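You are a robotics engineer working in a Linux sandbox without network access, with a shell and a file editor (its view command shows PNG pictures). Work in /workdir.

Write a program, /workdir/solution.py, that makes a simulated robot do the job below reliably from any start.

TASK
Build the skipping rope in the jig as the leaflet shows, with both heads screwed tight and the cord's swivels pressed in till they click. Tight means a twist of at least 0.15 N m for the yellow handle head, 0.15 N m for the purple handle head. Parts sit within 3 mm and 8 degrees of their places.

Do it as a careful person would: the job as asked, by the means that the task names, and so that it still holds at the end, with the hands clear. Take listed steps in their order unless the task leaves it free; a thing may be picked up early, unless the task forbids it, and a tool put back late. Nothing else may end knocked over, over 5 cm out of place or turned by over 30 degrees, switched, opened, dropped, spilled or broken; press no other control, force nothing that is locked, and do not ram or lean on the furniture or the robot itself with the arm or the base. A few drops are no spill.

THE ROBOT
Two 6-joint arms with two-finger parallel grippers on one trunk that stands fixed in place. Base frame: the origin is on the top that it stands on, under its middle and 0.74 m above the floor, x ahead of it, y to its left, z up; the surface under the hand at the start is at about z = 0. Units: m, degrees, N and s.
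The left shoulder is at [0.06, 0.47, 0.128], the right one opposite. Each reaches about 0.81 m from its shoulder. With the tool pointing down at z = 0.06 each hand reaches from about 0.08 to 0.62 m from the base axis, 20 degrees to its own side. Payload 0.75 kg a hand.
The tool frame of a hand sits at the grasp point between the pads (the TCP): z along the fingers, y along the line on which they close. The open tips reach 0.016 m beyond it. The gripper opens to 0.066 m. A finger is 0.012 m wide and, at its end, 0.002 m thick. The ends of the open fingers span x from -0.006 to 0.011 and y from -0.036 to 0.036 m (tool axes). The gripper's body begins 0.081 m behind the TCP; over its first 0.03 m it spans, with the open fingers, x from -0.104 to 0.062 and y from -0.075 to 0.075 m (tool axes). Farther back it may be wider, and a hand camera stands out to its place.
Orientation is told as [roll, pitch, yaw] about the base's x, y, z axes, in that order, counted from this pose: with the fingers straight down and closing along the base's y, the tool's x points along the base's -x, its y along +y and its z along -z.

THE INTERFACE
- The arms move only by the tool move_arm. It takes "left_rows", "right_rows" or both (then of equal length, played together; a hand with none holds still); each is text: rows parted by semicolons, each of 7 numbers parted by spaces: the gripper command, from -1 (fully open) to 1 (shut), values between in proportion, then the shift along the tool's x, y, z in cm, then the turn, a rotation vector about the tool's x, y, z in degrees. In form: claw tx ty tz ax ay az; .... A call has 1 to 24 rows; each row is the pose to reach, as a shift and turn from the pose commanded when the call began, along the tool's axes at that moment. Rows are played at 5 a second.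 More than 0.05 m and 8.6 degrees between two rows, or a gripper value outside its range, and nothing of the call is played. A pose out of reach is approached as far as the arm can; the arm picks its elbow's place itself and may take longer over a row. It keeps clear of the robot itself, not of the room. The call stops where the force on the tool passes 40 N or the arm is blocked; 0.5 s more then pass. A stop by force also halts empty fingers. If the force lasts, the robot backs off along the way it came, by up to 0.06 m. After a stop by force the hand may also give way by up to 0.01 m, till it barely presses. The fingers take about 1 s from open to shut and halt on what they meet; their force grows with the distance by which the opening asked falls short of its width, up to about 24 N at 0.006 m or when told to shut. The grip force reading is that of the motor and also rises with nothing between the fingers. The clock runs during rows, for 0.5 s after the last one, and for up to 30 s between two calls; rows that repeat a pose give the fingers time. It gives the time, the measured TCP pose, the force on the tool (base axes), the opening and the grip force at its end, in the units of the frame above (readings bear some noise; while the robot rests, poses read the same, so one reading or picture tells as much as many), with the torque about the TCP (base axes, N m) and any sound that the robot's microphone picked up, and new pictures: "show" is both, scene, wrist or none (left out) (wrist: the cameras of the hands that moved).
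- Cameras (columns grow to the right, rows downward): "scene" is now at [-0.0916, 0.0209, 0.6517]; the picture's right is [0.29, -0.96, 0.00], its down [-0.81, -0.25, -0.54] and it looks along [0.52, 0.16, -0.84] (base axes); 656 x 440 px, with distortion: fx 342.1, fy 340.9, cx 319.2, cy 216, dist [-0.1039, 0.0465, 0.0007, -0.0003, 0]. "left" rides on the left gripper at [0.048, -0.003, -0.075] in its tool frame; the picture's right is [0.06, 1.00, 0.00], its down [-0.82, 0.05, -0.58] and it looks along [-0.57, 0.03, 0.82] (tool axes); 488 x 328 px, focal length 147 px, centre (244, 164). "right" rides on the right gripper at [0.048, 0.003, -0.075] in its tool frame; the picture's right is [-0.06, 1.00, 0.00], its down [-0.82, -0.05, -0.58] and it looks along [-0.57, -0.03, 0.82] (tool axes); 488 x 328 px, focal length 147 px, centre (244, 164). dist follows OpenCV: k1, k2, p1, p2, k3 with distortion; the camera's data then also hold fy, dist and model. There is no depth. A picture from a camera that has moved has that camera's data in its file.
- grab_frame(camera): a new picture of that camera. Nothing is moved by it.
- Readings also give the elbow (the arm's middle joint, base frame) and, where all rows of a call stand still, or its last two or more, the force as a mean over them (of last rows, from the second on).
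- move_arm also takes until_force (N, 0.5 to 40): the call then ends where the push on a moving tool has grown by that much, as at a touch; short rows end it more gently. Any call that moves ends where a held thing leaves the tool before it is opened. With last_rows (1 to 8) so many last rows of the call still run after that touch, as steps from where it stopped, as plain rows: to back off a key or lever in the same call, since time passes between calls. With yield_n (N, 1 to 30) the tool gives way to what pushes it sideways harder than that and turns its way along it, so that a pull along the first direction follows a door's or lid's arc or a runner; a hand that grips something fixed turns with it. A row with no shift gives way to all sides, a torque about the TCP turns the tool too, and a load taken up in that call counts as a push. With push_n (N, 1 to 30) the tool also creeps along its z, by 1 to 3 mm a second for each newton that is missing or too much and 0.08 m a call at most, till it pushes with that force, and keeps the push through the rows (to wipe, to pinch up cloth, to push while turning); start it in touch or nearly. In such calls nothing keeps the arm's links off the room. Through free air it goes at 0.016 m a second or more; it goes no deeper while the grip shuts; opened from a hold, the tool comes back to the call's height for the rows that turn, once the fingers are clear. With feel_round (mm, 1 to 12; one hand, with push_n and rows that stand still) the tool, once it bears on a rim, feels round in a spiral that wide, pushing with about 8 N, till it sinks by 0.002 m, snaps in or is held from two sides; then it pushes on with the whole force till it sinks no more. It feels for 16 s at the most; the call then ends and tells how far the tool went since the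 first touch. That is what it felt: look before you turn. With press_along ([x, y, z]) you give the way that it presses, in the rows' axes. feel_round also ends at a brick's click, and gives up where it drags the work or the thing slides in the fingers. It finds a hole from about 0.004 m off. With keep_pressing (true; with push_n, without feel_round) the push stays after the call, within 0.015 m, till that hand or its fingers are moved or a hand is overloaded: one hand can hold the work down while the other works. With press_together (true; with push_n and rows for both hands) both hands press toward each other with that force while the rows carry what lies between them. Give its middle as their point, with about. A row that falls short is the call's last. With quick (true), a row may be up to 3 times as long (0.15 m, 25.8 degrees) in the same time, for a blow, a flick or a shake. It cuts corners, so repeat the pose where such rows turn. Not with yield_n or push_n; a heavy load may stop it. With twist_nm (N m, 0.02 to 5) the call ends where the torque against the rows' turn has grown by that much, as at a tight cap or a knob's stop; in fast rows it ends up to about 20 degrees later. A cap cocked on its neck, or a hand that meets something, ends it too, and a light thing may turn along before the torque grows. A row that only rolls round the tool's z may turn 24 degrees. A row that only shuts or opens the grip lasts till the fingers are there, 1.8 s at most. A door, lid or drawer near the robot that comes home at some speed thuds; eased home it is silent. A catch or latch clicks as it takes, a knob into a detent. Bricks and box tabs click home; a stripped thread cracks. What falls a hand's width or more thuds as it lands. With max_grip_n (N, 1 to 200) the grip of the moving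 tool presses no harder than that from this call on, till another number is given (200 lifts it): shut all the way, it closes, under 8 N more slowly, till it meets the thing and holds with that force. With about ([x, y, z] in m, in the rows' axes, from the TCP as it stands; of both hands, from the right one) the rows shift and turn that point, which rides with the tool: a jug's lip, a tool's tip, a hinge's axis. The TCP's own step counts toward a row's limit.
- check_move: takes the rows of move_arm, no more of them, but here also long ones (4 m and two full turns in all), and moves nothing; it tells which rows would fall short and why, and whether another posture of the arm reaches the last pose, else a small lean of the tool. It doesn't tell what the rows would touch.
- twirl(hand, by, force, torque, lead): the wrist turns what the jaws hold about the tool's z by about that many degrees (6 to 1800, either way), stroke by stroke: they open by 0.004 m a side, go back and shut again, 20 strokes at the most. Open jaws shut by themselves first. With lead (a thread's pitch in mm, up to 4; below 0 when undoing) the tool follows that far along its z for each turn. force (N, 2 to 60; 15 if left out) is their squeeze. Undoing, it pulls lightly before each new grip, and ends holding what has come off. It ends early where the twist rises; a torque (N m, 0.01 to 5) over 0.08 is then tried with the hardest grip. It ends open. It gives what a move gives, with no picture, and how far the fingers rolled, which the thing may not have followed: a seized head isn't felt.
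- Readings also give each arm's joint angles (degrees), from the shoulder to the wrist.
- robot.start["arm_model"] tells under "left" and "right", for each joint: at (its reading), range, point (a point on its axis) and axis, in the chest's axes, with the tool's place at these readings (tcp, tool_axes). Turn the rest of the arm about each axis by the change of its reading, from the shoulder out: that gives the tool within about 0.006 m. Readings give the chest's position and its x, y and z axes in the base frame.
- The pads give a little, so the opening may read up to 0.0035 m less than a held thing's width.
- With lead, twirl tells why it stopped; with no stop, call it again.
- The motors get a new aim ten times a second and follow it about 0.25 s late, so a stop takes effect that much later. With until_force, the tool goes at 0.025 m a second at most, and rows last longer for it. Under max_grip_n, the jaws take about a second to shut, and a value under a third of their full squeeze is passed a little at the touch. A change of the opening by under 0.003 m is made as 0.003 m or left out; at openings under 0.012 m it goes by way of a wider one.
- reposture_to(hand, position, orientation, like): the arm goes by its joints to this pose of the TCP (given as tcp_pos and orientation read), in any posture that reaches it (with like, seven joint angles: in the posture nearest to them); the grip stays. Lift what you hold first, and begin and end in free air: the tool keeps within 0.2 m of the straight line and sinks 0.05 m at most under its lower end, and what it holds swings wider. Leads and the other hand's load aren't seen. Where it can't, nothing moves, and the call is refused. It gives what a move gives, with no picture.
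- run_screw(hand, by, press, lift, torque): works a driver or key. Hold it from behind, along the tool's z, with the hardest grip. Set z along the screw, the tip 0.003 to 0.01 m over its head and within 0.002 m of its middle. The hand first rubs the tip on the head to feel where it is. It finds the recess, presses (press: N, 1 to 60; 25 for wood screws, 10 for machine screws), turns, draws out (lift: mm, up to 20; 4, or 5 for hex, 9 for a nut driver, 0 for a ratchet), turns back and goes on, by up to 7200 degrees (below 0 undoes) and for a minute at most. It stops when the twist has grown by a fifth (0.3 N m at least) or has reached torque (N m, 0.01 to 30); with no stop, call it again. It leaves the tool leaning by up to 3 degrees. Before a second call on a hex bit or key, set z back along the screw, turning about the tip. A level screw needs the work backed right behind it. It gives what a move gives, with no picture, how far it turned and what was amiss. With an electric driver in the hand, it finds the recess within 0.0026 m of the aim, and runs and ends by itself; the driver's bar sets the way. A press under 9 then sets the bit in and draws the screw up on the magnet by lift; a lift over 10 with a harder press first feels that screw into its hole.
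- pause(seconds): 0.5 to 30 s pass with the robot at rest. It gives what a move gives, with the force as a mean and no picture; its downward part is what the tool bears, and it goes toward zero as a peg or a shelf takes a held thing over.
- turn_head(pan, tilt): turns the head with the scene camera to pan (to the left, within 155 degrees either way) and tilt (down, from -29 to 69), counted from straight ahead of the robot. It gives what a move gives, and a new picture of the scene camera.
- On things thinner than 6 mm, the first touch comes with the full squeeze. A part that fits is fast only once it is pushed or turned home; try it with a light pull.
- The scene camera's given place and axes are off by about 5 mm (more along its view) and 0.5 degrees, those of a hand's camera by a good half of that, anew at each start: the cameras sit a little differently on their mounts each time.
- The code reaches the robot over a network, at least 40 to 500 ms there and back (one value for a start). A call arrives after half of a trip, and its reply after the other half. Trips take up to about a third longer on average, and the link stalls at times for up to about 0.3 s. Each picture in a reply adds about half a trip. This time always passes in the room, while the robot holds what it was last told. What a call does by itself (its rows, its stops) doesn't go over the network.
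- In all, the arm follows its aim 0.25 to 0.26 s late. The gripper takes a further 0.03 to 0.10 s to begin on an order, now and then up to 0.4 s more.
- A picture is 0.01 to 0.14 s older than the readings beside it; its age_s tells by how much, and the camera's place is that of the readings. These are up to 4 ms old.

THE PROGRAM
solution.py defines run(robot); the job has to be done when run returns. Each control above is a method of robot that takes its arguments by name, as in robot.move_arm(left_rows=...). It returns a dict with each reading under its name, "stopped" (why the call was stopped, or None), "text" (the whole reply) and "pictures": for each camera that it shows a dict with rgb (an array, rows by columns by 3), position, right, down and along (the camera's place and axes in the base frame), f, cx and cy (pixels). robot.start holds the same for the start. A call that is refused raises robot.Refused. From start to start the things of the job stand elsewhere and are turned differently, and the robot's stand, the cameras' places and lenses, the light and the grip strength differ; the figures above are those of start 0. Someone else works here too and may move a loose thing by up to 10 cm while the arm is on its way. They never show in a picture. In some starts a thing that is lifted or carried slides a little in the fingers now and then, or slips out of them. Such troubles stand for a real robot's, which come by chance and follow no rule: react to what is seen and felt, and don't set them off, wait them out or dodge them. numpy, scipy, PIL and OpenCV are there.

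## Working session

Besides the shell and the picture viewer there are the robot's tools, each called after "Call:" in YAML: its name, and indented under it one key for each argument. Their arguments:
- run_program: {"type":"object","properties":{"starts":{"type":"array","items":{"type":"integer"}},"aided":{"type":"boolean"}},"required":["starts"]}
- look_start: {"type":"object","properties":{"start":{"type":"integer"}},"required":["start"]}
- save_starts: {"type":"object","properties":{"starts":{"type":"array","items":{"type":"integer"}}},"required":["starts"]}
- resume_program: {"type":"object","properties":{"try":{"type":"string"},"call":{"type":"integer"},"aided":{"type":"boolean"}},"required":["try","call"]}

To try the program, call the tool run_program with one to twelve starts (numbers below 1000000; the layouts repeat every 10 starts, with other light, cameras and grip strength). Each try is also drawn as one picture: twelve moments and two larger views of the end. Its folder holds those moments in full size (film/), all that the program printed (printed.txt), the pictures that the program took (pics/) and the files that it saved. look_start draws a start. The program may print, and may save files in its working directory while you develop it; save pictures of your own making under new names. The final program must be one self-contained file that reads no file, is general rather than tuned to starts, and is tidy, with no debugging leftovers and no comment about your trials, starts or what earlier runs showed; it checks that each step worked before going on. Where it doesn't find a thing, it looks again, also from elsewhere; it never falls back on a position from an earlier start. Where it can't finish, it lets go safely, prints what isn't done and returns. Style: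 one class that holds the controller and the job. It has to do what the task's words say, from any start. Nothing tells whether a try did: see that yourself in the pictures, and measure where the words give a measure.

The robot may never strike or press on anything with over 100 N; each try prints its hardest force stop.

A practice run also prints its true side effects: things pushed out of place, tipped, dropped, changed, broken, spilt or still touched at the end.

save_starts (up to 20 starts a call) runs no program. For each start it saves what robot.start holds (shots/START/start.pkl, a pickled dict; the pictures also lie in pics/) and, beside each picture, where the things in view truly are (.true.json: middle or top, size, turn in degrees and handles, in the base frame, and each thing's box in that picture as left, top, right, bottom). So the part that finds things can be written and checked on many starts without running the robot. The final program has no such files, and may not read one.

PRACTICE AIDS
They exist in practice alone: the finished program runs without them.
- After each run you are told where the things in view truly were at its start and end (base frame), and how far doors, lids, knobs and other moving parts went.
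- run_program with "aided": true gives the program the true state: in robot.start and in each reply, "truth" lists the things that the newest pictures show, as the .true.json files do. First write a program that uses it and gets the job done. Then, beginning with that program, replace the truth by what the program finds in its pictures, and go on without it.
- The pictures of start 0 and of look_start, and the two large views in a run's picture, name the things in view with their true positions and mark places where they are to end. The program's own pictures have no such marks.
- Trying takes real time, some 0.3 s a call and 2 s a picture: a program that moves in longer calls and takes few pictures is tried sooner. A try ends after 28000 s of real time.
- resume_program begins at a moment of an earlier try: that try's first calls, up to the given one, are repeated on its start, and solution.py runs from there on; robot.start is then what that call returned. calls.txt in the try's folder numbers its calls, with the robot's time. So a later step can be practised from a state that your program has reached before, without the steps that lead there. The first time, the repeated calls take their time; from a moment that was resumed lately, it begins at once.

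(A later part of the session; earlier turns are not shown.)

```bash
cd /workdir && sed -n 1,620p solution.py
```

```text
"""Builds the skipping rope in its jig, in the order of the leaflet.

One Kalman estimate holds the errors of both arms and of the cameras together
with the poses of all things. Each picture refines it by fitting the outlines of
the things' known shapes, and all moves are planned in the frame so corrected.
Lengths are in metres and angles in radians; a pose is a 4 x 4 matrix.
"""
import itertools
from types import SimpleNamespace as Record

import cv2
import numpy as np
from scipy.spatial import KDTree
from scipy.spatial.transform import Rotation

MM = 0.001
DEG = np.pi / 180
UP = np.array([0.0, 0.0, 1.0])
JOINTS = [0, 1, 3, 4, 5, 6]     # the real ones among the seven that are reported
FRICTION = np.array([0.18, 0.55, 0.42, 0.25, 0.22, 0.25]) * DEG     # how far each joint trails its aim
BENT = 14 * DEG         # the least bend of the elbow and of the wrist
OPEN = 66 * MM
WIDER = 14 * MM         # how much farther the jaws open for a part that may lie askew
STROKE = 160 * DEG      # how far the wrist rolls to either side when screwing
LIFT = 25 * MM          # how far a part is first lifted straight up
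TWIST = 0.28            # N m at the wrist: the 0.15 asked for, the joint's friction, and some to spare
HOVER = 6 * MM          # how high over its place a part is lined up
LOW = 15 * MM           # the height at which pictures are searched for parts
STAND_OFF = 55 * MM     # from where a hand takes its last look at a part
NEATLY_HELD, ROUGHLY_HELD = [1, 1.5, 0.5, 1, 0.5, 0], [1.5, 1.5, 1.5, 3, 3, 3]      # doubts, in mm and degrees


# ------------------------------------------------------------------ geometry

def turn(vector):
    """The rotation matrix of a rotation vector."""
    return cv2.Rodrigues(np.array(vector, float))[0]


def pose(position=(0, 0, 0), rotation=np.eye(3)):
    frame = np.eye(4)
    frame[:3, :3], frame[:3, 3] = rotation, position
    return frame


def apply(frame, points):
    return np.asarray(points) @ frame[:3, :3].T + frame[:3, 3]


def gap(first, second):
    """The shift and the rotation vector that lead from one pose to another."""
    rotation = Rotation.from_matrix(second[:3, :3] @ first[:3, :3].T)
    return np.r_[second[:3, 3] - first[:3, 3], rotation.as_rotvec()]


def moved(frame, step):
    """A pose after a step of the kind that gap returns."""
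    return pose(frame[:3, 3] + step[:3], turn(step[3:6]) @ frame[:3, :3])


def raised(frame, height):
    return pose(height * UP) @ frame


def standing(position, heading=0.0):
    return pose(position, turn(heading * UP))


def spun(degrees):
    return standing((0, 0, 0), degrees * DEG)


def pointing(position, heading, lean=0.0):
    """A tool pose with the fingers down, or leaning out towards the heading."""
    return pose(position, turn(heading * UP) @ turn([0, -lean, 0]) @ np.diag([-1.0, 1.0, -1.0]))


def bearing(vector):
    return np.arctan2(vector[1], vector[0])


def in_line(eye, spot, height):
    """The point at a height on the line of sight to a spot."""
    return eye + (spot - eye) * (height - eye[2]) / (spot - eye)[2]


def is_lying(frame):
    return abs(frame[2, 2]) < 0.7


def wrapped(angle, period=2 * np.pi):
    return (angle + period / 2) % period - period / 2


def ramped(values):
    """The lowest sequence that stays above the given one and changes by 15 mm a step at most."""
    steps = np.arange(len(values))
    return (values - 15 * MM * np.abs(steps - steps[:, None])).max(1)


def length(vectors):
    return np.linalg.norm(vectors, axis=-1)


# -------------------------------------------------------------------- shapes

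def lathe(*profile):
    """Points of a round solid, from (radius, height) pairs in mm."""
    angles = np.linspace(0, 2 * np.pi, 48, endpoint=False)
    return np.array([[r * np.cos(a), r * np.sin(a), z] for r, z in profile for a in angles]) * MM


def block(xs, ys, zs):
    """Corners of a box, from its extents in mm."""
    return np.array(list(itertools.product(xs, ys, zs))) * MM


# A shape is a list of convex pieces, each with the tone by which its outline is found:
# "own" is the thing's colour, "any" takes whatever contrast there is, and "bore" is one end of a through hole.
SHAPES = {
    "jig": [(block((-85, 85), (-34.9, 34.9), (25.9,)), "any"),
            (block((-63.2, -32.8), (-30.2, -19.8), (26,)), "yellow"),
            (block((32.8, 63.2), (-30.2, -19.8), (26,)), "purple"),
            (block((-85, 85), (-35, 35), (0, 26)), None), (block((-103, 103), (-12, 12), (0, 6)), None)],
    "rack": [(block((-120.2, 110.2), (-30.1, 30.1), (0, 20.2)), "wood")],
    "core": [(lathe((15, 20), (15, 24)), "own"),
             (lathe((7.7, 24), (7.7, 124.8)), "own"),
             (lathe((6.6, 124.8), (6.6, 136.2), (5.6, 137)), "own"),
             (block((-11, 11), (-11, 11), (0, 20)), "own")],
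    "ring": [(lathe((13.6, 0), (15, 1.5), (15, 15.5), (13.7, 17)), "own"),
             (lathe((8.7, 0.7)), "bore"), (lathe((8.7, 16.3)), "bore")],
    "counter": [(lathe((16.4, 0), (16.9, 1), (16.9, 33), (16.4, 34)), "own"), (lathe((8.7, 33.1)), "any")],
    "head": [(lathe((15.7, 0), (15.5, 34.9), (11.8, 38)), "own"), (lathe((3.3, 36.7)), "any")],
    "swivel": [(lathe((7.5, 9), (8.45, 10.5), (8.45, 25.3), (5.3, 30)), "own"),
               (lathe((2.8, 7), (2.8, 11.5), (1.5, 13.2))[:, [0, 2, 1]] + 26 * MM * UP, "own"),
               (lathe((2.5, 0), (2.5, 9)), None)],
}
HEIGHT = {"jig": 26 * MM, "rack": 20 * MM, "core": 137 * MM, "ring": 17 * MM, "counter": 34 * MM,
          "head": 38 * MM, "swivel": 30 * MM}
POCKET = {"yellow": np.array([-48, 0, 7.8]) * MM, "purple": np.array([48, 0, 7.8]) * MM}
RACK_SLOTS = {("core", "purple"): (-90, 0, 4), ("core", "yellow"): (-30, 0, 4),
              ("swivel", "yellow"): (30, 0, 11), ("swivel", "purple"): (90, 0, 11)}
FLANGE, HEAD_SEAT = 24 * MM, 126.3 * MM     # heights on a core
SWIVEL_SEAT = 29 * MM                       # height of the pin's tip in a head
WAIST = 19 * MM * UP                        # the middle of a head, and of a swivel's body

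# The leaflet's steps 3 to 8: (handle, part, colour of the part).
STACKING = [("yellow", "ring", "purple"), ("purple", "ring", "yellow"),
            ("yellow", "ring", "yellow"), ("purple", "ring", "purple"),
            ("yellow", "ring", "purple"), ("purple", "ring", "yellow"),
            ("yellow", "ring", "yellow"), ("purple", "ring", "purple"),
            ("yellow", "counter", "white"), ("purple", "ring", "yellow"),
            ("purple", "ring", "purple")]

# How parts are taken: at which height, how far the grasp point stays short of it, the jaws' width and force,
# the tool's leans and headings on the part in degrees, and how exactly the part has to be aimed at its place.
ALL_ROUND = range(0, 360, 10)
GRIPS = {
    "core": Record(height=97 * MM, short=0, width=44 * MM, force=200,
                   leans=(32, 40), headings=ALL_ROUND, aim=0.9 * MM),
    "ring": Record(height=8.5 * MM, short=10 * MM, width=44 * MM, force=5,
                   leans=(0, -12, 12, -24), headings=ALL_ROUND, aim=1.2 * MM),
    "counter": Record(height=17 * MM, short=4 * MM, width=48 * MM, force=200,
                      leans=(0, -12, 12, -24), headings=ALL_ROUND, aim=1.1 * MM),
    "head": Record(height=19 * MM, short=4 * MM, width=46 * MM, force=200,
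                   leans=(0,), headings=ALL_ROUND, aim=0.8 * MM),
    "swivel": Record(height=22 * MM, short=10 * MM, width=30 * MM, force=200,
                     leans=(20, 30, 40, 48, 55), headings=range(42, 139, 8), aim=0.6 * MM),
}

# How a part feels for its place: mm ahead of the hand, which its camera judges worst, mm aside, and degrees of turn.
GROPING = [(0, 0, 0), (0, 0, 4), (0, 0, -4), (1.2, 0, 0), (0, 0, 0), (-1.2, 0, 0), (0, 0, 9), (0, 0, -9), (2.4, 0, 0),
           (3.6, 0, 0), (0, 1.2, 0), (0, -1.2, 0), (-2.4, 0, 0), (4.8, 0, 0), (-3.6, 0, 0)]

# The fixtures from above: (tone, heights, middle, half sizes, corner radius, wall), in mm.
FOOTPRINTS = {
    "jig": [("yellow", (26,), (-48, -25), (15, 5), 0, 9), ("purple", (26,), (48, -25), (15, 5), 0, 9)],
    "rack": [("wood", (2, 19), (-5, 0), (115, 30), 0, 12), ("purple", (26,), (-90, 0), (0, 0), 15, 15)],
}
TABLE = np.stack(np.meshgrid(np.arange(-40, 720, 2), np.arange(-500, 820, 2), [0], indexing="ij"), -1)[:, :, 0] * MM
TONES = {"yellow": -0.45, "purple": -0.3, "wood": -0.35, "dark": 0.3, "white": -0.15, "any": -0.1}  # with edge offsets

FINGER = np.array([[7.8, 3.47, 16], [17.71, 21.7, -30], [-2.61, 0.84, 15], [-21.85, 5.92, -40]]) * MM
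KNUCKLE = np.vstack([block((-24, 25), (6, 46), (-42, -62)), FINGER[[1, 3]]])
PALM = block((-45, 35), (-75, 75), (-78, -200))
JAW = np.vstack([block(np.linspace(-6 - 0.32 * back, 9 + 0.36 * back, 3 + back // 14),
                       np.linspace(0, 3 + 0.5 * back, 2 + back // 20), (16 - back,)) for back in range(0, 60, 7)])
GRIPPER = np.vstack([block(range(-32, 33, 8), range(-80, 81, 8), (-73, -100)),      # rail
                     block(range(34, 67, 8), range(-12, 13, 8), (-71, -92)),        # camera
                     block(range(-116, -35, 8), range(-28, 29, 8), (-93, -140)),    # housing
                     block(range(-40, 41, 20), range(-40, 41, 20), (-135, -215))])  # wrist


# ------------------------------------------------------------------ pictures

def tone_of(colours, tone):
    """How much white-balanced colours have of a tone, from 0 to 1."""
    red, green, blue = np.moveaxis(colours, -1, 0)
    level = np.maximum(np.maximum(red, green), blue) + 20
    if tone == "yellow":
        amount = (np.minimum(green, red) - blue) / level * 2 - 0.2
    elif tone == "purple":
        amount = (np.minimum(1.15 * red, blue) - green) / level / 0.3
    elif tone == "wood":
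        amount = (red - blue) / level / 0.3
    elif tone == "white":
        warmth, greenness = (red - blue) / level, (green - (red + blue) / 2) / level
        amount = np.min([10 * warmth + 1.25, 3 - 10 * warmth, 2.5 - 35 * np.abs(greenness), (level - 75) / 30], 0)
    else:
        amount = (150 - level) / 70
    return np.clip(amount, 0, 1)


def sample(image, pixels, method=cv2.INTER_LINEAR):
    """The image's values at a two-dimensional array of pixel positions."""
    return cv2.remap(image, pixels.astype(np.float32), None, method, borderMode=cv2.BORDER_REPLICATE)


def project(view, points):
    """Pixels of points that are given in the camera's own frame."""
    flat = points[..., :2] / np.maximum(points[..., 2:], MM)
    x, y = flat[..., 0], flat[..., 1]
    k1, k2, p1, p2, k3 = view.distortion
    r2 = np.minimum(x * x + y * y, 4)
    skew = np.stack([2 * p1 * x * y + p2 * (r2 + 2 * x * x), p1 * (r2 + 2 * y * y) + 2 * p2 * x * y], -1)
    return (flat * (1 + r2 * (k1 + r2 * (k2 + r2 * k3)))[..., None] + skew) * view.focal + view.centre


def in_picture(view, pixels):
    return np.all((pixels > 4) & (pixels < np.array(view.image.shape[1::-1]) - 5), axis=-1)


def trace(view, points):
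    """The outline of a convex piece in the camera's frame: evenly spaced points with their normals."""
    pixels = project(view, points)
    order = cv2.convexHull(pixels.astype(np.float32), returnPoints=False)[:, 0]
    corners, starts, ends = pixels[order], points[order], points[np.roll(order, -1)]
    sides = np.roll(corners, -1, 0) - corners
    spans = length(sides) + 1e-9
    normals = sides[:, ::-1] * [1, -1] / spans[:, None]
    walked = np.r_[0, np.cumsum(spans)]
    stops = np.linspace(0, walked[-1], int(np.clip(walked[-1] / 2, 12, 160)), endpoint=False)
    side = np.searchsorted(walked, stops, "right") - 1
    share = (stops - walked[side]) / spans[side]
    share = share * starts[side, 2] / (share * starts[side, 2] + (1 - share) * ends[side, 2])
    spots = starts[side] + share[:, None] * (ends - starts)[side]
    return Record(spots=spots, pixels=project(view, spots), normals=normals[side], depth=length(points).mean(),
                  walls=np.c_[normals, -(normals * corners).sum(1)], corners=corners,
                  low=corners.min(0), high=corners.max(0))


def prism(points, top=None, taper=0.0):
    """The upright prism around some points: its walls and its top."""
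    corners = cv2.convexHull(np.float32(points[:, :2]))[:, 0]
    sides = np.roll(corners, -1, 0) - corners
    corners, sides = corners[length(sides) > MM / 2], sides[length(sides) > MM / 2]
    normals = sides[:, ::-1] * [1, -1] / length(sides)[:, None]
    walls = np.c_[normals, np.full(len(sides), taper), -(normals * corners).sum(1)]
    return Record(walls=walls, corners=np.pad(corners, [(0, 0), (0, 1)]), top=top or points[:, 2].max())


def outside(shape, points):
    """How far points lie beyond the walls of an outline or a prism."""
    return (points @ shape.walls[:, :-1].T + shape.walls[:, -1]).max(-1)


def paint(mask, pixels, value):
    """Fills the convex hull of some pixel positions."""
    cv2.fillConvexPoly(mask, cv2.convexHull(np.int32(np.clip(pixels, -4000, 4000) * 16)), value, shift=4)


def disc(radius):
    return cv2.getStructuringElement(cv2.MORPH_ELLIPSE, (2 * radius + 1, 2 * radius + 1))


def sum_over(image, mask):
    return cv2.filter2D(np.float32(image), -1, np.float32(mask), borderType=cv2.BORDER_CONSTANT)


def mean_over(image, mask):
    return sum_over(image, mask / mask.sum())


def find_edges(image, outline, reach):
    """For each point of an outline: how far out the edge lies, in pixels, and whether there is one."""
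    offsets = np.arange(-reach - 3, reach + 3.01, 0.25)
    strips = sample(image, outline.pixels[:, None] + outline.normals[:, None] * offsets[:, None], cv2.INTER_CUBIC)
    plain = outline.tone in ("any", "white")
    levels = strips / 70 if plain else tone_of(strips, outline.tone)
    at = np.arange(12, len(offsets) - 12)
    contrast = levels[:, at - 3] + levels[:, at - 6] - levels[:, at + 3] - levels[:, at + 6]
    if plain:
        contrast = length(contrast)
    best = at[contrast.argmax(1)]
    window = np.arange(len(best))[:, None], best[:, None] + np.arange(-9, 10)

    def halfway(values):
        rise = (values - values[:, :1]) / (values[:, -1:] - values[:, :1] + 1e-6)
        return offsets[best + 9] + 0.125 - np.clip(2 * rise - 0.5, 0, 1).sum(1) / 4

    colours = strips[window]
    edges = halfway((colours * (colours[:, -2] - colours[:, 1])[:, None]).sum(2))
    if outline.tone in POCKET:
        edges = (edges + halfway(levels[window])) / 2
    return edges, (contrast.max(1) > 0.65) & (best > at[0]) & (best < at[-1])


class RopeBuilder:
    """The controller of both arms, the estimate of the scene, and the job."""

    def __init__(self, robot):
        self.robot, self.fallen = robot, False
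        self.state, self.covariance = np.zeros(0), np.zeros((0, 0))
        self.shake = self.reserve(6)
        self.things, self.furniture = [], [prism(lathe((35, 650)))]
        self.overview = self.new_camera("scene", None, [4 * MM, 4 * MM, 7 * MM] + [0.5 * DEG] * 3)
        self.left, self.right = self.hands = [self.new_hand(side) for side in ("left", "right")]
< truncated lines 318-342 >
...st_joints=np.radians(model["at"])[JOINTS], limits=np.radians(model["range"])[JOINTS])
        self.forget(hand.slot, [0.7 * DEG] * 3 + [2.5 * DEG] * 3 + [5 * MM] * 3)
        hand.camera = self.new_camera(side, hand, [2 * MM] * 3 + [0.3 * DEG] * 3)
        hand.camera.rest = np.linalg.inv(self.reported_tool(hand, start)) @ self.reported_camera(start["pictures"][side])
        return hand

    # -------------------------------------------------------------- kinematics

    @staticmethod
    def forward(hand, joints):
        """The tool's pose at these joint angles, and the pivots and axes of the joints."""
        frame, pivots, axes = np.eye(4), [], []
        for pivot, axis, angle in zip(hand.pivots, hand.axes, joints - hand.rest_joints):
            pivots.append(apply(frame, pivot))
            axes.append(frame[:3, :3] @ axis)
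            rotation = turn(axis * angle)
            frame = frame @ pose(pivot - rotation @ pivot, rotation)
        return frame @ hand.rest, np.array(pivots), np.array(axes)

    def inverse(self, hand, goal, joints):
        """The joint angles near the given ones that reach a pose, or None."""
        for _ in range(25):
            tool, pivots, axes = self.forward(hand, joints)
            error = gap(tool, goal)
            if np.abs(error).max() < 1e-5:
                return joints
            jacobian = np.c_[np.cross(axes, tool[:3, 3] - pivots), axes]
            step = np.linalg.solve(jacobian @ jacobian.T + 1e-7 * np.eye(6), jacobian @ error)
            joints = joints + step * min(1, 0.4 / np.abs(step).max())
        return None

    def joints_for(self, hand, goal, near):
        """The readings at which the tool truly is at the goal, or None."""
        offsets, shift = np.split(self.state[hand.slot], [6])
        joints = self.inverse(hand, pose(-shift) @ goal, near + offsets)
        return None if joints is None else joints - offsets

    @staticmethod
    def reported_tool(hand, reply):
        rotation = Rotation.from_euler("xyz", reply[hand.name + "_orientation"], degrees=True).as_matrix()
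        return pose(reply[hand.name + "_tcp_pos"], rotation) @ pointing((0, 0, 0), 0)

    @staticmethod
    def reported_camera(picture):
        axes = np.transpose([picture["right"], picture["down"], picture["along"]])
        return pose(picture["position"], Rotation.from_matrix(axes).as_matrix())

    def refine_joints(self, hand, tool):
        """Poses are reported more finely than joint angles."""
        joints = self.inverse(hand, tool, hand.joints)
        if joints is not None and np.abs(joints - hand.joints).max() < 2 * DEG:
            hand.joints = joints

    def take_readings(self, reply):
        for hand in self.hands:
            hand.joints = np.radians(reply[hand.name + "_joint angles"])[JOINTS]
            self.refine_joints(hand, self.reported_tool(hand, reply))
            hand.opening = reply[hand.name + "_gripper_width"]
            hand.force, hand.moment = np.array(reply[hand.name + "_ft_force"]), np.array(reply[hand.name + "_moment"])
        return reply

    # ---------------------------------------------------------------- estimate

    def reserve(self, size):
        self.state = np.r_[self.state, np.zeros(size)]
        self.covariance = np.pad(self.covariance, (0, size))
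        return np.arange(len(self.state) - size, len(self.state))

    def forget(self, slot, doubt):
        self.state[slot] = self.covariance[slot] = self.covariance[:, slot] = 0
        self.loosen(slot, doubt)

    def loosen(self, slot, doubt):
        self.covariance[slot, slot] += np.square(doubt)

    def loosen_along(self, slot, doubt):
        self.covariance[np.ix_(slot, slot)] += np.outer(doubt, doubt)

    def new_thing(self, kind, colour=""):
        thing = Record(name=f"{colour} {kind}".strip(), kind=kind, colour=colour, slot=self.reserve(6),
                       found=False, upset=False, clicked=False, tight=False, parent=None, support=0.0, shown=0.0)
        self.things.append(thing)
        return thing

    def known(self):
        return [thing for thing in self.things if thing.found]

    def attach(self, thing, parent, rest, doubt):
        """Puts a thing at a pose in its parent's frame; doubt is in mm and degrees along that frame's axes."""
        thing.found, thing.parent, thing.rest = True, parent, rest
        self.forget(thing.slot, np.multiply(doubt, [MM] * 3 + [DEG] * 3))

    def set_loose(self, thing, place):
        """Notes roughly where a part rests; one that lies may be propped up on something."""
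        long = thing.kind == "core"
        doubt = [6, 6, 5 if long else 2, 6, 6, 8] if is_lying(place) else [6, 6, 0, 0, 0, 8 * long]
        self.attach(thing, None, place, doubt)
        thing.upset |= is_lying(place)

    def lose(self, thing):
        """Notes that a part is gone, and that things may have fallen over."""
        thing.found, thing.parent = False, None
        thing.upset = self.fallen = True

    def jolt_rack(self, thing):
        """Allows for the rack, which stands loose, having shifted while one of its parts was handled."""
        if (thing.kind, thing.colour) in RACK_SLOTS:
            self.loosen(self.rack.slot[[0, 1, 5]], [2.5 * MM, 2.5 * MM, DEG])

    def hand_over(self, thing, parent, doubt):
        """Gives a thing another parent and leaves it where it is."""
        self.attach(thing, parent, np.linalg.inv(self.where(parent)) @ self.where(thing), doubt)

    def local(self, node, change=0):
        """A node's pose in its parent's frame."""
        values = self.state[node.slot] + change
        if node.kind == "hand":
            return pose(values[6:]) @ self.forward(node, node.joints + values[:6])[0]
        if node.kind == "camera":
            return node.rest @ moved(np.eye(4), values + self.state[self.shake])
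        return moved(node.rest, values)

    def where(self, node):
        """The estimated pose of a thing, a hand or a camera."""
        if node is None:
            return np.eye(4)
        return self.where(node.parent) @ self.local(node)

    def sway(self, node):
        """How a node moves with each entry of the state: shift at the origin and rotation, 6 x n."""
        if node is None:
            return np.zeros((6, len(self.state)))
        sway, parent = self.sway(node.parent), self.where(node.parent)
        back = np.linalg.inv(parent @ self.local(node))
        for index, nudge in zip(node.slot, 1e-6 * np.eye(len(node.slot))):
            change = parent @ self.local(node, nudge) @ back
            sway[:, index] = 1e6 * change[[0, 1, 2, 2, 0, 1], [3, 3, 3, 1, 2, 0]]
        if node.kind == "camera":
            sway[:, self.shake] = sway[:, node.slot]
        return sway

    # ------------------------------------------------------------------ vision

    def snap(self, camera):
        """Takes a picture, balanced in colour on the table."""
        picture = self.robot.grab_frame(camera=camera.name)["pictures"][camera.name]
        if camera.parent:
            self.refine_joints(camera.parent, self.reported_camera(picture) @ np.linalg.inv(camera.rest))
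        else:
            camera.rest = self.reported_camera(picture)
        self.forget(self.shake, [0.15 * MM] * 3 + [0.05 * DEG] * 3)
        view = Record(camera=camera, image=picture["rgb"].astype(np.float32),
                      focal=np.array([picture["f"], picture.get("fy", picture["f"])]),
                      centre=np.array([picture["cx"], picture["cy"]]) - 0.5, distortion=picture.get("dist", np.zeros(5)))
        if camera.balance is None:
            table = block(range(150, 520, 10), range(-300, 600, 10), (0,))
            pixels = project(view, apply(np.linalg.inv(self.where(camera)), table))
            colours = sample(view.image, pixels[None, in_picture(view, pixels)])[0]
            colours = colours[colours[:, 1] > 80]
            camera.balance = np.float32([0.895, 1, 1.08] / np.median(colours / colours[:, 1:2], axis=0))
        view.image *= camera.balance
        return view

    def pieces(self):
        """Every convex piece in the scene: its owner, its points in the owner's frame, and its tone."""
        for thing in self.known():
            for points, tone in SHAPES[thing.kind]:
                if thing.kind == "ring" and thing.parent and thing.parent.kind == "hand":
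                    across = self.local(thing)[1, :3]
                    points = points + np.outer(points @ across, across) * (thing.parent.opening / (29 * MM) - 1)
                yield thing, points, thing.colour if tone == "own" else tone
        for hand in self.hands:
            for mirror in ([1, 1, 1], [1, -1, 1]):
                yield hand, (FINGER + [0, hand.opening / 2, 0]) * mirror, "dark"
                yield hand, (KNUCKLE + [0, hand.opening / 2, 0]) * mirror, None
            yield hand, PALM, None
            tool, pivots, _ = self.forward(hand, hand.joints)
            for link in ([1, 2], [2, 4]):
                ends = apply(np.linalg.inv(tool), pivots[link])
                yield hand, (ends[:, None] + block(*[(-28, 28)] * 3)).reshape(-1, 3), None

    def traces(self, view):
        """The whole outline of every piece in front of the camera."""
        back, places, traced = np.linalg.inv(self.where(view.camera)), {}, []
        for owner, points, tone in self.pieces():
            if id(owner) not in places:
                places[id(owner)] = back @ self.where(owner)
            points = apply(places[id(owner)], points)
            if points[:, 2].min() > 15 * MM:
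                outline = trace(view, points)
                outline.owner, outline.tone, outline.place = owner, tone, places[id(owner)]
                traced.append(outline)
        return traced

    @staticmethod
    def hides(other, outline):
        """Whether one piece may cover another's edge, or blend with it."""
        first, second = other.owner, outline.owner
        if other is outline or np.any(other.low > outline.high + 2) or np.any(other.high < outline.low - 2):
            return False
        if other.tone == outline.tone and outline.tone in POCKET:
            return not (first.kind == second.kind == "ring" and first.parent and first.parent is second.parent)
        if first is second or first.kind in FOOTPRINTS:
            return False
        if second.parent is first and second.kind in ("ring", "counter"):
            return other.depth < outline.depth + 30 * MM and np.ptp(other.spots, axis=0).max() > 40 * MM
        return second.kind in FOOTPRINTS or other.depth < outline.depth or other.tone == second.colour

    def visible(self, view, outline, traced):
        """Which points of an outline the picture should show as a clean edge."""
        owner, holder = outline.owner, outline.owner.parent
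        clear = in_picture(view, outline.pixels)
        if outline.tone is None or not clear.any():
            return clear & False
        heights = apply(np.linalg.inv(outline.place), outline.spots)[:, 2]
        if owner.kind == "hand":
            return clear & (np.abs(heights + 7 * MM) < 20 * MM) & (owner is view.camera.parent and owner.jaws > 40 * MM)
        if holder and holder.kind in FOOTPRINTS:
            clear &= heights + owner.rest[2, 3] > HEIGHT[holder.kind] - MM
        for other in traced:
            if other.tone == "bore":
                if outline.tone == "bore" and other.owner is owner and other is not outline:
                    clear &= (outside(other, outline.pixels) < -4) & (not holder or holder.kind == "hand")
            elif self.hides(other, outline):
                clear &= outside(other, outline.pixels) > 2
        return clear

    def outlines(self, view):
        """The edges that the picture should show, with how their pixels depend on the state."""
        eye, eye_sway, traced = self.where(view.camera), self.sway(view.camera), self.traces(view)
        sways, shown = {}, []
        for outline in traced:
            owner, clear = outline.owner, self.visible(view, outline, traced)
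            if clear.sum() < 5:
                continue
            if id(owner) not in sways:
                sways[id(owner)] = self.sway(owner) - eye_sway
            spots, pixels, normals = outline.spots[clear], outline.pixels[clear], outline.normals[clear]
            slope = np.stack([(project(view, spots + 1e-6 * axis) - pixels) * 1e6 for axis in eye[:3, :3]], -1)
            lever = np.concatenate([slope, np.cross(apply(eye, spots)[:, None], slope)], -1)
            tone, normals = (owner.colour, -normals) if outline.tone == "bore" else (outline.tone, normals)
            shown.append(Record(owner=owner, tone=tone, pixels=pixels, normals=normals, lever=lever,
                                sway=sways[id(owner)], whole=len(clear) * (outline.tone != "bore"),
                                scale=view.focal[0] / outline.depth))
        return shown

    def align(self, view):
        """Finds a rough fit among random draws from the estimate, where the doubt is too wide for edges."""
        outlines = [o for o in self.outlines(view) if o.tone not in ("any", "dark")]
        if not outlines:
            return
        values, vectors = np.linalg.eigh(self.covariance)
        root = vectors * np.sqrt(np.maximum(values, 0))
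        drift = np.concatenate([o.lever[::3] @ (o.sway @ root) for o in outlines])
        if np.percentile(np.sqrt(np.square(drift).sum((1, 2))), 97) < 1.5:
            return
        modes = np.linalg.svd(drift.reshape(-1, len(root)), full_matrices=False)[2][:6].T
        pixels, normals = (np.concatenate([getattr(o, key)[::3] for o in outlines]) for key in ("pixels", "normals"))
        tones = np.concatenate([[o.tone] * len(o.pixels[::3]) for o in outlines])
        best, random = np.zeros(6), np.random.default_rng(0)
        for spread, blur in ((1.3, 3.0), (0.5, 2.5), (0.25, 2.0), (0.12, 1.5), (0.06, 1.0)):
            draws = best + spread * np.r_[np.zeros((1, 6)), random.standard_normal((1200, 6))]
            trial = pixels + np.moveaxis(drift @ modes @ draws.T, -1, 0)
            scores = -0.15 * np.square(draws).sum(1)
            for tone in set(tones):
                level, mine = cv2.GaussianBlur(tone_of(view.image, tone), (0, 0), blur), tones == tone
                step = 1.3 * blur * normals[mine]
                scores += (sample(level, trial[:, mine] - step) - sample(level, trial[:, mine] + step)).sum(1)
            best = draws[scores.argmax()]
        self.state = self.state + root @ modes @ best

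    def fit(self, view):
        """Updates the estimate from a picture, and notes for each thing how much of it shows and agrees."""
        prior, unit = self.state.copy(), np.eye(len(self.state))
        self.align(view)
        for reach in (5.0, 3.0, 2.0, 1.5):
            information, pull, counts = 0 * unit, 0 * prior, {}
            for outline in self.outlines(view):
                bias = view.camera.edge_bias[list(TONES).index(outline.tone)]
```

```bash
cd /workdir && sed -n 1330,1761p solution.py
```

```text
    def choose_grasp(self, hand, thing, seats):
        """The hand, jaws' width and tool pose to take a part: ready for use, else to set it upright, else to move it."""
        grip, other = GRIPS[thing.kind], self.other(hand)
        ways = [(hand, grip.width, self.holds(hand, thing, grip.leans, seats)),
                (hand, grip.width, self.holds(hand, thing, (0, -12, -24, 50, 60, -50, -60, 150))),
                (hand, grip.width + WIDER, self.rough_holds(hand, thing)),
                (other, grip.width + WIDER, self.rough_holds(other, thing))]
        for taker, width, options in ways[:None if thing.parent in (None, self.rack) else 1]:
            tool = self.first_clear(taker, options)
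            if tool is not None:
                return taker, width, tool
        thing.found = not self.is_loose(thing)
        raise RuntimeError(f"there is no way to take hold of the {thing.name}")

    def grasp(self, worker, thing, seats):
        """Makes one attempt to take hold of a part; returns whether a hand has it."""
        hand, width, tool = self.choose_grasp(worker, thing, seats)
        self.make_way(self.other(hand), tool)
        self.set_jaws(hand, width)
        self.travel(hand, tool @ pose(-STAND_OFF * UP))
        if not self.stays(hand, thing):
            return False
        taker, jaws, tool = self.choose_grasp(worker, thing, seats)
        if taker is not hand or jaws != width:
            return False
        if length(gap(self.where(hand), tool)[3:]) > 5 * DEG:
            self.travel(hand, tool @ pose(-STAND_OFF * UP))
        self.glide(hand, tool, 15 * MM)
        self.settle(hand, tool)
        self.set_jaws(hand, 0, GRIPS[thing.kind].force)
        self.jolt_rack(thing)
        if self.has_grip(hand):
            doubtful = self.fallen and self.is_loose(thing)
            self.hand_over(thing, hand, ROUGHLY_HELD if is_lying(self.where(thing)) else NEATLY_HELD)
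            self.loosen_along(thing.slot[3:], 3 * DEG * self.local(thing)[:3, 2] * (thing.kind == "core"))
            self.tell_ends(self.look(hand.camera), thing)
            if not (doubtful and self.is_ready(thing) and thing.support < 0.35):
                return True
        self.lose(thing)
        self.set_jaws(hand, width)
        self.back_off(hand)
        return False

    def fetch(self, hand, thing, seats=()):
        """Takes a part and lifts it; one that lies, or stands awkwardly, is first put down on a free spot."""
        for _ in range(16):
            if thing.parent is hand and self.is_ready(thing):
                return
            if any(thing.parent is each for each in self.hands):
                self.put_down(thing.parent, thing, hand)
            else:
                self.find(hand, thing)
                if self.grasp(hand, thing, seats):
                    self.glide(thing.parent, raised(self.where(thing.parent), LIFT), 10 * MM)
                    self.jolt_rack(thing)
        raise RuntimeError(f"the {thing.name} could not be picked up")

    def lean_on(self, thing):
        """The tool's lean, in degrees, at which a held part is upright."""
        across, _, along = self.local(thing)[:3, 2]
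        return np.arctan2(-across, -along) / DEG

    def is_square(self, thing):
        return abs(self.local(thing)[1, 2]) < 0.25

    def is_ready(self, thing):
        """Whether a part is held so that it can be fitted; a swivel's pin has to stand out beyond the fingers."""
        leans = GRIPS[thing.kind].leans
        if thing.kind == "swivel" and apply(np.linalg.inv(self.local(thing)), JAW)[:, 2].min() < 4 * MM:
            return False
        return self.is_square(thing) and min(leans) - 8 < self.lean_on(thing) < max(leans) + 8

    def put_down(self, hand, thing, worker):
        """Stands a held part where the working hand can take it well; if it is not held for that, it is laid there."""
        self.look(hand.camera)
        grip, lean, width = GRIPS[thing.kind], self.lean_on(thing), hand.opening + 16 * MM
        leans = [(20, np.clip(wrapped(lean - 90, 180), -30, 45))]
        if self.is_square(thing) and abs(lean) < 68 and thing.kind != "swivel":
            leans.append((0, lean if thing.kind == "core" else np.clip(lean, -35, 45)))
        body, obstacles, options = self.body(hand, width), self.obstacles(hand), []
        for (cost, lean), reach, swing, turned in itertools.product(
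                leans, np.arange(0.22, 0.6, 0.05), range(-15, 76, 15), (0, 50, -50, 100, -100, 150, -150)):
            tool = self.outward(hand, self.around(hand, reach, swing), turned, lean)
            tool = raised(tool, MM - apply(tool, body)[:, 2].min())
            place = tool @ self.local(thing)
            spot = apply(place, grip.height * UP)
            again = (pointing(spot, bearing(place[:, 2]), -30 * DEG) if is_lying(place)
                     else self.outward(worker, spot, 0, grip.leans[0]))
            cost += self.cost(hand, tool, body, obstacles, 30 * MM) + 2 * length(gap(self.where(hand), tool)[:3])
            if cost < np.inf:
                cost += min(self.cost(worker, again, body, obstacles, 30 * MM), 5 + 20 * length(spot - worker.pivots[0]))
            options.append((cost, tool, again) if hand is worker else (cost, tool))
        tool = self.first_clear(hand, options)
        if tool is None:
            raise RuntimeError(f"there is no room to put down the {thing.name}")
        self.make_way(self.other(hand), tool)
        self.travel(hand, raised(tool, LIFT))
        if thing.kind == "core" and not is_lying(self.where(thing)):
            self.look(hand.camera)
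            tool = self.come_to_rest(thing, tool @ self.local(thing)) @ np.linalg.inv(self.local(thing))
        self.glide(hand, tool, 8 * MM)
        place = self.come_to_rest(thing, self.where(thing))
        self.lose(thing)
        self.set_loose(thing, place)
        self.set_jaws(hand, width)
        self.back_off(hand)
        self.stays(hand, thing)

    @staticmethod
    def come_to_rest(thing, place):
        """The pose that a part takes on the table when it is let go just over it."""
        axis, middle = place[:3, 2], pose(HEIGHT[thing.kind] / 2 * UP)
        tip = np.cross(axis, axis * [1, 1, 0] if is_lying(place) else UP)
        place = moved(place @ middle, np.r_[0, 0, 0, tip]) @ np.linalg.inv(middle)
        return raised(place, -min(apply(place, points)[:, 2].min() for points, _ in SHAPES[thing.kind]))

    def at_ease(self, hand, thing, place, turned=0.0):
        """A place for a held round part, turned about its axis so that the hand heads outward."""
        heading = bearing(self.outward(hand, place[:3, 3], turned)[:, 1]) - bearing(self.local(thing)[1])
        return place @ standing((0, 0, 0), heading - bearing(place[:, 0]))

    def cost_to_seat(self, hand, thing, base, rest):
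        tool = self.where(base) @ rest @ np.linalg.inv(self.local(thing))
        return self.cost(hand, tool, self.body(hand, GRIPS[thing.kind].width), self.obstacles(hand, base))

    def hover(self, hand, thing, mouth, other):
        """Holds a part over the pose that mouth() gives, exactly on the arc along which a dip will lower it."""
        within = GRIPS[thing.kind].aim
        for visit in range(5):
            self.look(hand.camera)
            if not visit or within < MM:
                self.look(other)
            point = self.local(thing)[:3, 3]
            arc = self.levers(hand, point)[1] / self.levers(hand, point)[1, 2]
            error = gap(self.where(thing), mouth())[:3] + HOVER * arc
            if visit and length(error - error[2] * arc) < within and abs(error[2]) < 3 * MM:
                return
            goal = pose(HOVER * arc) @ mouth() @ np.linalg.inv(self.local(thing))
            if length(error) > 5 * MM or length(gap(self.where(hand), goal)[3:]) > 3 * DEG:
                self.glide(hand, goal, 8 * MM)
            self.settle(hand, goal, point, 0.7 * within, 2.5 * MM)

    def enter(self, hand, thing, mouth, other, lower):
        """Brings a part over the pose that mouth() gives and calls lower(), which tells whether it has gone in.

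        If it has caught on the rim, it is tried again a little farther off, or a square one a little turned."""
        self.travel(hand, raised(mouth(), 2 * HOVER) @ np.linalg.inv(self.local(thing)))
        heading = turn((bearing(self.where(hand)[:, 1]) - 90 * DEG) * UP)
        for *shift, angle in GROPING:
            if thing.kind == "core" or not angle:
                self.hover(hand, thing, lambda: pose(heading[:, :2] @ shift * MM) @ mouth() @ spun(angle), other)
                if lower(gap(mouth(), self.where(thing))[2]):
                    return
                self.glide(hand, raised(self.where(hand), HOVER), 8 * MM)
        raise RuntimeError(f"the {thing.name} does not go into place")

    def let_go(self, hand, thing, parent, rest, doubt):
        """Leaves a part in its place; from a ring the fingers open all the way, as foam may cling to one of them."""
        self.attach(thing, parent, rest, doubt)
        self.set_jaws(hand, OPEN if thing.kind == "ring" else GRIPS[thing.kind].width)

    def back_off(self, hand):
        self.glide(hand, self.within_reach(hand, self.where(hand) @ pose(-STAND_OFF * UP)))

    # ------------------------------------------------------------------- steps

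    def set_core(self, hand, core, jig, rest):
        if core.parent is jig:
            return
        rests = [rest @ spun(angle) for angle in (0, 90, 180, 270)]
        self.fetch(hand, core, [(0, self.where(jig) @ rest) for rest in rests])
        if core.upset:
            spins = sorted(range(-42, 43, 7), key=abs)      # its square foot may be turned any way
            self.try_poses(self.snap(hand.camera), core, [self.local(core) @ spun(angle) for angle in spins])
        rest = min(rests, key=lambda rest: self.cost_to_seat(hand, core, jig, rest))
        self.enter(hand, core, lambda: self.where(jig) @ raised(rest, HEIGHT["jig"] - rest[2, 3]), self.overview,
                   lambda above: self.dip(hand, above + 7 * MM, 8) > above + 4 * MM)
        self.glide(hand, self.where(jig) @ raised(rest, -MM) @ np.linalg.inv(self.local(core)), 5 * MM)
        self.let_go(hand, core, jig, rest, [0.4, 0.4, 0.3, 0.2, 0.2, 0])
        self.back_off(hand)

    def stack(self, hand, thing, core, rest):
        def seat(height):
            return self.at_ease(hand, thing, self.where(core) @ pose(height * UP))

        if thing.parent is core:
            return
        self.fetch(hand, thing)
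        if self.strain(hand, seat(HEIGHT["core"] + 2 * HOVER) @ np.linalg.inv(self.local(thing))) == np.inf:
            self.put_down(hand, thing, hand)
            self.fetch(hand, thing)
        self.watch_jig()
        self.enter(hand, thing, lambda: seat(HEIGHT["core"]), self.right.camera,
                   lambda above: self.dip(hand, above + 5 * MM, 4) > above + 2.5 * MM)
        tool, obstacles = seat(rest[2, 3] + 2 * MM) @ np.linalg.inv(self.local(thing)), self.obstacles(hand)
        while self.room(apply(tool, GRIPPER), obstacles[len(self.furniture):]) < 4.5 * MM:
            tool = raised(tool, MM)
        self.glide(hand, tool, 8 * MM)
        self.let_go(hand, thing, core, rest, [0.6, 0.6, 0.5, 0, 0, 0])

    def surround(self, hand, spot, turned):
        """Puts the open fingers round a handle from above, with the wrist rolled that far."""
        tool = self.outward(hand, spot, turned / DEG)
        if length(gap(self.where(hand), tool)[:3]) > 8 * MM or self.where(hand)[2, 2] > -0.995:
            self.travel(hand, tool)
        else:
            self.roll(hand, turned)
        self.settle(hand, tool, slack=3 * MM)

    def face_display(self, hand, counter, core, rest):
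        """Turns the counter till its display faces the front; a head drags it along a little and then clamps it."""
        spot, head = apply(self.where(counter), 26 * MM * UP), self.heads[core.colour]
        outward, headless = bearing(spot - hand.pivots[0]), head.parent is not core
        front = wrapped(bearing((self.where(core) @ rest)[:, 1]) + 3.5 * DEG * headless - outward)
        sides = (front + angle * DEG for angle in itertools.cycle((0, 55, 110, -55, -110, -165, -200)))
        turned = next(sides)
        for _ in range(16):
            if not (headless or head.tight):
                self.screw_head(hand, head, core, head.rest)
            self.surround(hand, spot, turned)
            facing = self.read_display(self.look(hand.camera), counter)
            if facing is None:
                turned = next(sides)
                continue
            error, turned = wrapped(facing - outward - front), front
            if abs(error) < (2 if headless else 4.5) * DEG:
                return
            if not headless:
                self.slacken(hand, head)
            self.surround(hand, spot, np.clip(front + error, -STROKE, STROKE))
            self.set_jaws(hand, 0, 10)
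            self.roll(hand, hand.joints[5] * np.sign(hand.axes[5, 2]) - error)
            self.let_go(hand, counter, core, rest, [0.6, 0.6, 0.3, 0, 0, 0])
        raise RuntimeError("the counter's display does not face the front")

    def grip_head(self, hand, head, turned):
        self.surround(hand, apply(self.where(head), 30 * MM * UP), turned)
        self.set_jaws(hand, 0)

    def slacken(self, hand, head):
        head.tight = False
        self.grip_head(hand, head, 0)
        self.roll(hand, 90 * DEG, 10 * DEG)
        self.set_jaws(hand, GRIPS["head"].width)

    def screw_head(self, hand, head, core, rest):
        def start_thread(above):
            rim = self.where(hand)[2, 3] - above
            self.dip(hand, above + 4 * MM, 4)
            self.roll(hand, -STROKE, 14 * DEG, twist_nm=0.12)
            self.dip(hand, 3 * MM, 4)
            return self.where(hand)[2, 3] < rim - 2.2 * MM

        def mouth():
            return self.at_ease(hand, head, self.where(core) @ pose(HEIGHT["core"] * UP), STROKE / DEG)

        if head.parent is not core:
            self.fetch(hand, head)
            self.watch_jig()
            self.enter(hand, head, mouth, self.right.camera, start_thread)
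        for _ in range(8):
            self.let_go(hand, head, core, rest, [0.2, 0.2, 0.3, 0.3, 0.3, 0])
            self.grip_head(hand, head, STROKE)
            if self.roll(hand, -STROKE, 14 * DEG, twist_nm=0.12)["stopped"] and self.tighten(hand):
                head.tight = True
                self.set_jaws(hand, GRIPS["head"].width)
                self.back_off(hand)
                return
        raise RuntimeError(f"the {head.name} does not get tight")

    def tighten(self, hand):
        """Rolls on in small steps till two readings of the wrist average the full twist; returns whether they do."""
        twists = [0]
        while len(twists) < 24 and abs(hand.aim[5]) < 171 * DEG and np.mean(twists[-2:]) < TWIST:
            self.play(hand, [hand.aim - 2 * DEG * np.sign(hand.axes[5, 2]) * np.eye(6)[5]] * 3)
            twists.append(hand.moment[2])
        return np.mean(twists[-2:]) >= TWIST

    def press_home(self, hand, swivel):
        """Presses a swivel down till it clicks, gripping it higher up if the fingertips bear on the head first."""
        for regrip in (False, True, True):
            if regrip:
                self.set_jaws(hand, hand.opening + 5 * MM)
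                place = self.where(swivel)
                self.settle(hand, raised(self.where(hand), 3.5 * MM))
                self.set_jaws(hand, 0)
                self.attach(swivel, hand, np.linalg.inv(self.where(hand)) @ place, [1.5, 1, 1.5, 2, 2, 2])
            if not swivel.clicked:
                self.dip(hand, 12 * MM, 30)
                self.relax(hand)
            if swivel.clicked:
                return
        raise RuntimeError(f"the {swivel.name} has not clicked")

    def press_swivel(self, hand, swivel, head, rest):
        def mouth():
            return self.where(head) @ raised(rest, HEIGHT["head"] - rest[2, 3])

        other = self.other(hand)
        self.park(other)
        if swivel.parent is head:
            if not self.grasp(hand, swivel, [(0, mouth())]):
                raise RuntimeError(f"the {swivel.name} could not be gripped")
        else:
            self.fetch(hand, swivel, [(abs(angle), mouth() @ spun(angle)) for angle in range(-42, 43, 6)])
            rest = rest @ spun(min(range(-180, 180, 3), key=lambda angle: abs(angle) + self.cost_to_seat(
                hand, swivel, head, rest @ spun(angle))))
            over = raised(mouth(), 2 * HOVER) @ np.linalg.inv(self.local(swivel))
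            if hand is self.left:       # the cord has to pass behind the other handle
                for along in (0.15, 0.02):
                    self.travel(hand, self.within_reach(hand, pose(self.where(self.jig)[:3, :2] @ (along, 0.06)) @ over))
            self.travel(hand, over)
            self.watch_across(other, hand)
            self.enter(hand, swivel, mouth, other.camera,
                       lambda above: self.dip(hand, above + 5 * MM, 4) > above + 2.5 * MM or swivel.clicked)
        self.press_home(hand, swivel)
        self.let_go(hand, swivel, head, rest, [0.3, 0.3, 0.5, 0.5, 0.5, 0])
        self.park(other)
        self.back_off(hand)

    # --------------------------------------------------------------------- job

    def is_in_place(self, hand, thing):
        """Whether a part is seen in its place or has clicked; a handle may first have to be eased upright."""
        pocket = min(apply(self.where(self.jig), list(POCKET.values())),
                     key=lambda spot: length(spot - self.where(thing)[:3, 3]))
        if self.is_seen(hand, thing) or thing.clicked:
            return True
        self.clear_view(hand)
        self.set_jaws(self.left, 56 * MM)
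        for turned in (0, 90, 0, 90):
            self.surround(self.left, pocket + 145 * MM * UP, turned * DEG)
            self.set_jaws(self.left, 0, 8)
            self.set_jaws(self.left, 56 * MM)
            if self.is_seen(self.left, thing):
                break
        else:
            self.lose(thing)
        self.park(self.left)
        handle = [each for each in self.known() if length((self.where(each)[:3, 3] - pocket)[:2]) < 10 * MM]
        if handle and not thing.found and not any(self.is_seen(self.left, each) for each in handle):
            raise LookupError("a handle has come out of the jig")
        return thing.found

    def recover(self, hand, thing, base, rest):
        """After a setback: a part that is in its mouth is let go there, and one that has slipped is given up as lost."""
        thing.upset = True
        if thing.parent is self.other(hand):
            hand = thing.parent
        if thing.parent is hand:
            spot = apply(np.linalg.inv(self.where(base)), self.where(thing)[:3, 3])
            aside = length(spot[:2] - rest[:2, 3])
            self.take_readings(self.robot.pause(seconds=2))
            if self.has_grip(hand) and (aside > 10 * MM or spot[2] > HEIGHT[base.kind]):
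                return
            if aside > 20 * MM:
                self.lose(thing)
                self.set_jaws(hand, GRIPS[thing.kind].width)
                return
        if thing.parent is hand or not thing.found:
            self.let_go(hand, thing, base, rest, [0.5, 0.5, 5, 0.5, 0.5, 0])
            self.is_in_place(hand, thing)
        else:
            self.set_jaws(hand, max(hand.jaws, GRIPS[thing.kind].width))

    def install(self, action, hand, thing, base, position):
        """Carries out one step of the leaflet, till the part is seen in its place, square with the jig."""
        rest = standing(position, bearing(self.where(self.jig)[:, 0]) - bearing(self.where(base)[:, 0]))
        trouble = None
        for _ in range(6):
            try:
                if trouble:
                    self.recover(hand, thing, base, rest)
                trouble = None
                action(hand, thing, base, rest)
                if self.is_in_place(hand, thing):
                    return
            except (RuntimeError, self.robot.Refused) as setback:
                trouble = setback
        raise trouble or RuntimeError(f"the {thing.name} is not seen in its place")

    def steps(self):
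        """The arguments of install for each step of the leaflet."""
        displays = {}
        for colour in ("purple", "yellow"):
            yield self.set_core, self.left, self.cores[colour], self.jig, POCKET[colour]
        for colour, kind, tint in STACKING:
            core = self.cores[colour]
            level = FLANGE + sum(HEIGHT[thing.kind] for thing in self.things if thing.parent is core)
            choice = [thing for thing in self.things if thing.name == f"{tint} {kind}" and thing.parent is None]
            thing = min(choice, key=lambda each: length(gap(self.where(each), self.where(core))[:3]) if each.found else 9)
            yield self.stack, self.left, thing, core, level * UP
            if kind == "counter":
                displays[colour] = self.face_display, self.left, thing, core, level * UP
                yield displays[colour]
        for colour in POCKET:
            yield self.screw_head, self.left, self.heads[colour], self.cores[colour], HEAD_SEAT * UP
            if colour in displays:
                yield displays[colour]
        for colour, hand in zip(POCKET, self.hands):
            yield self.press_swivel, hand, self.swivels[colour], self.heads[colour], SWIVEL_SEAT * UP

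    def withdraw(self, hand):
        """Sets down what a hand still holds, and takes it clear of the work."""
        try:
            if self.held(hand):
                self.put_down(hand, self.held(hand), hand)
            self.park(hand)
        except Exception as trouble:
            print(f"The {hand.name} hand could not be parked: {trouble}")

    def build(self):
        left_over = [thing for thing in self.things if thing.kind in GRIPS]
        try:
            self.survey()
            for step in self.steps():
                self.install(*step)
                left_over = [thing for thing in left_over if thing is not step[2]]
            self.park(self.right)
            for head in self.heads.values():
                if not self.is_in_place(self.left, head):
                    raise RuntimeError(f"the {head.colour} handle is not seen upright in the jig")
            print("The skipping rope is built.")
        except Exception as trouble:
            print(f"Stopped, as {trouble}. Not fitted: {', '.join(thing.name for thing in left_over)}.")
        for hand in sorted(self.hands, key=lambda hand: bool(self.held(hand))):
            self.withdraw(hand)


def run(robot):
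    RopeBuilder(robot).build()
```

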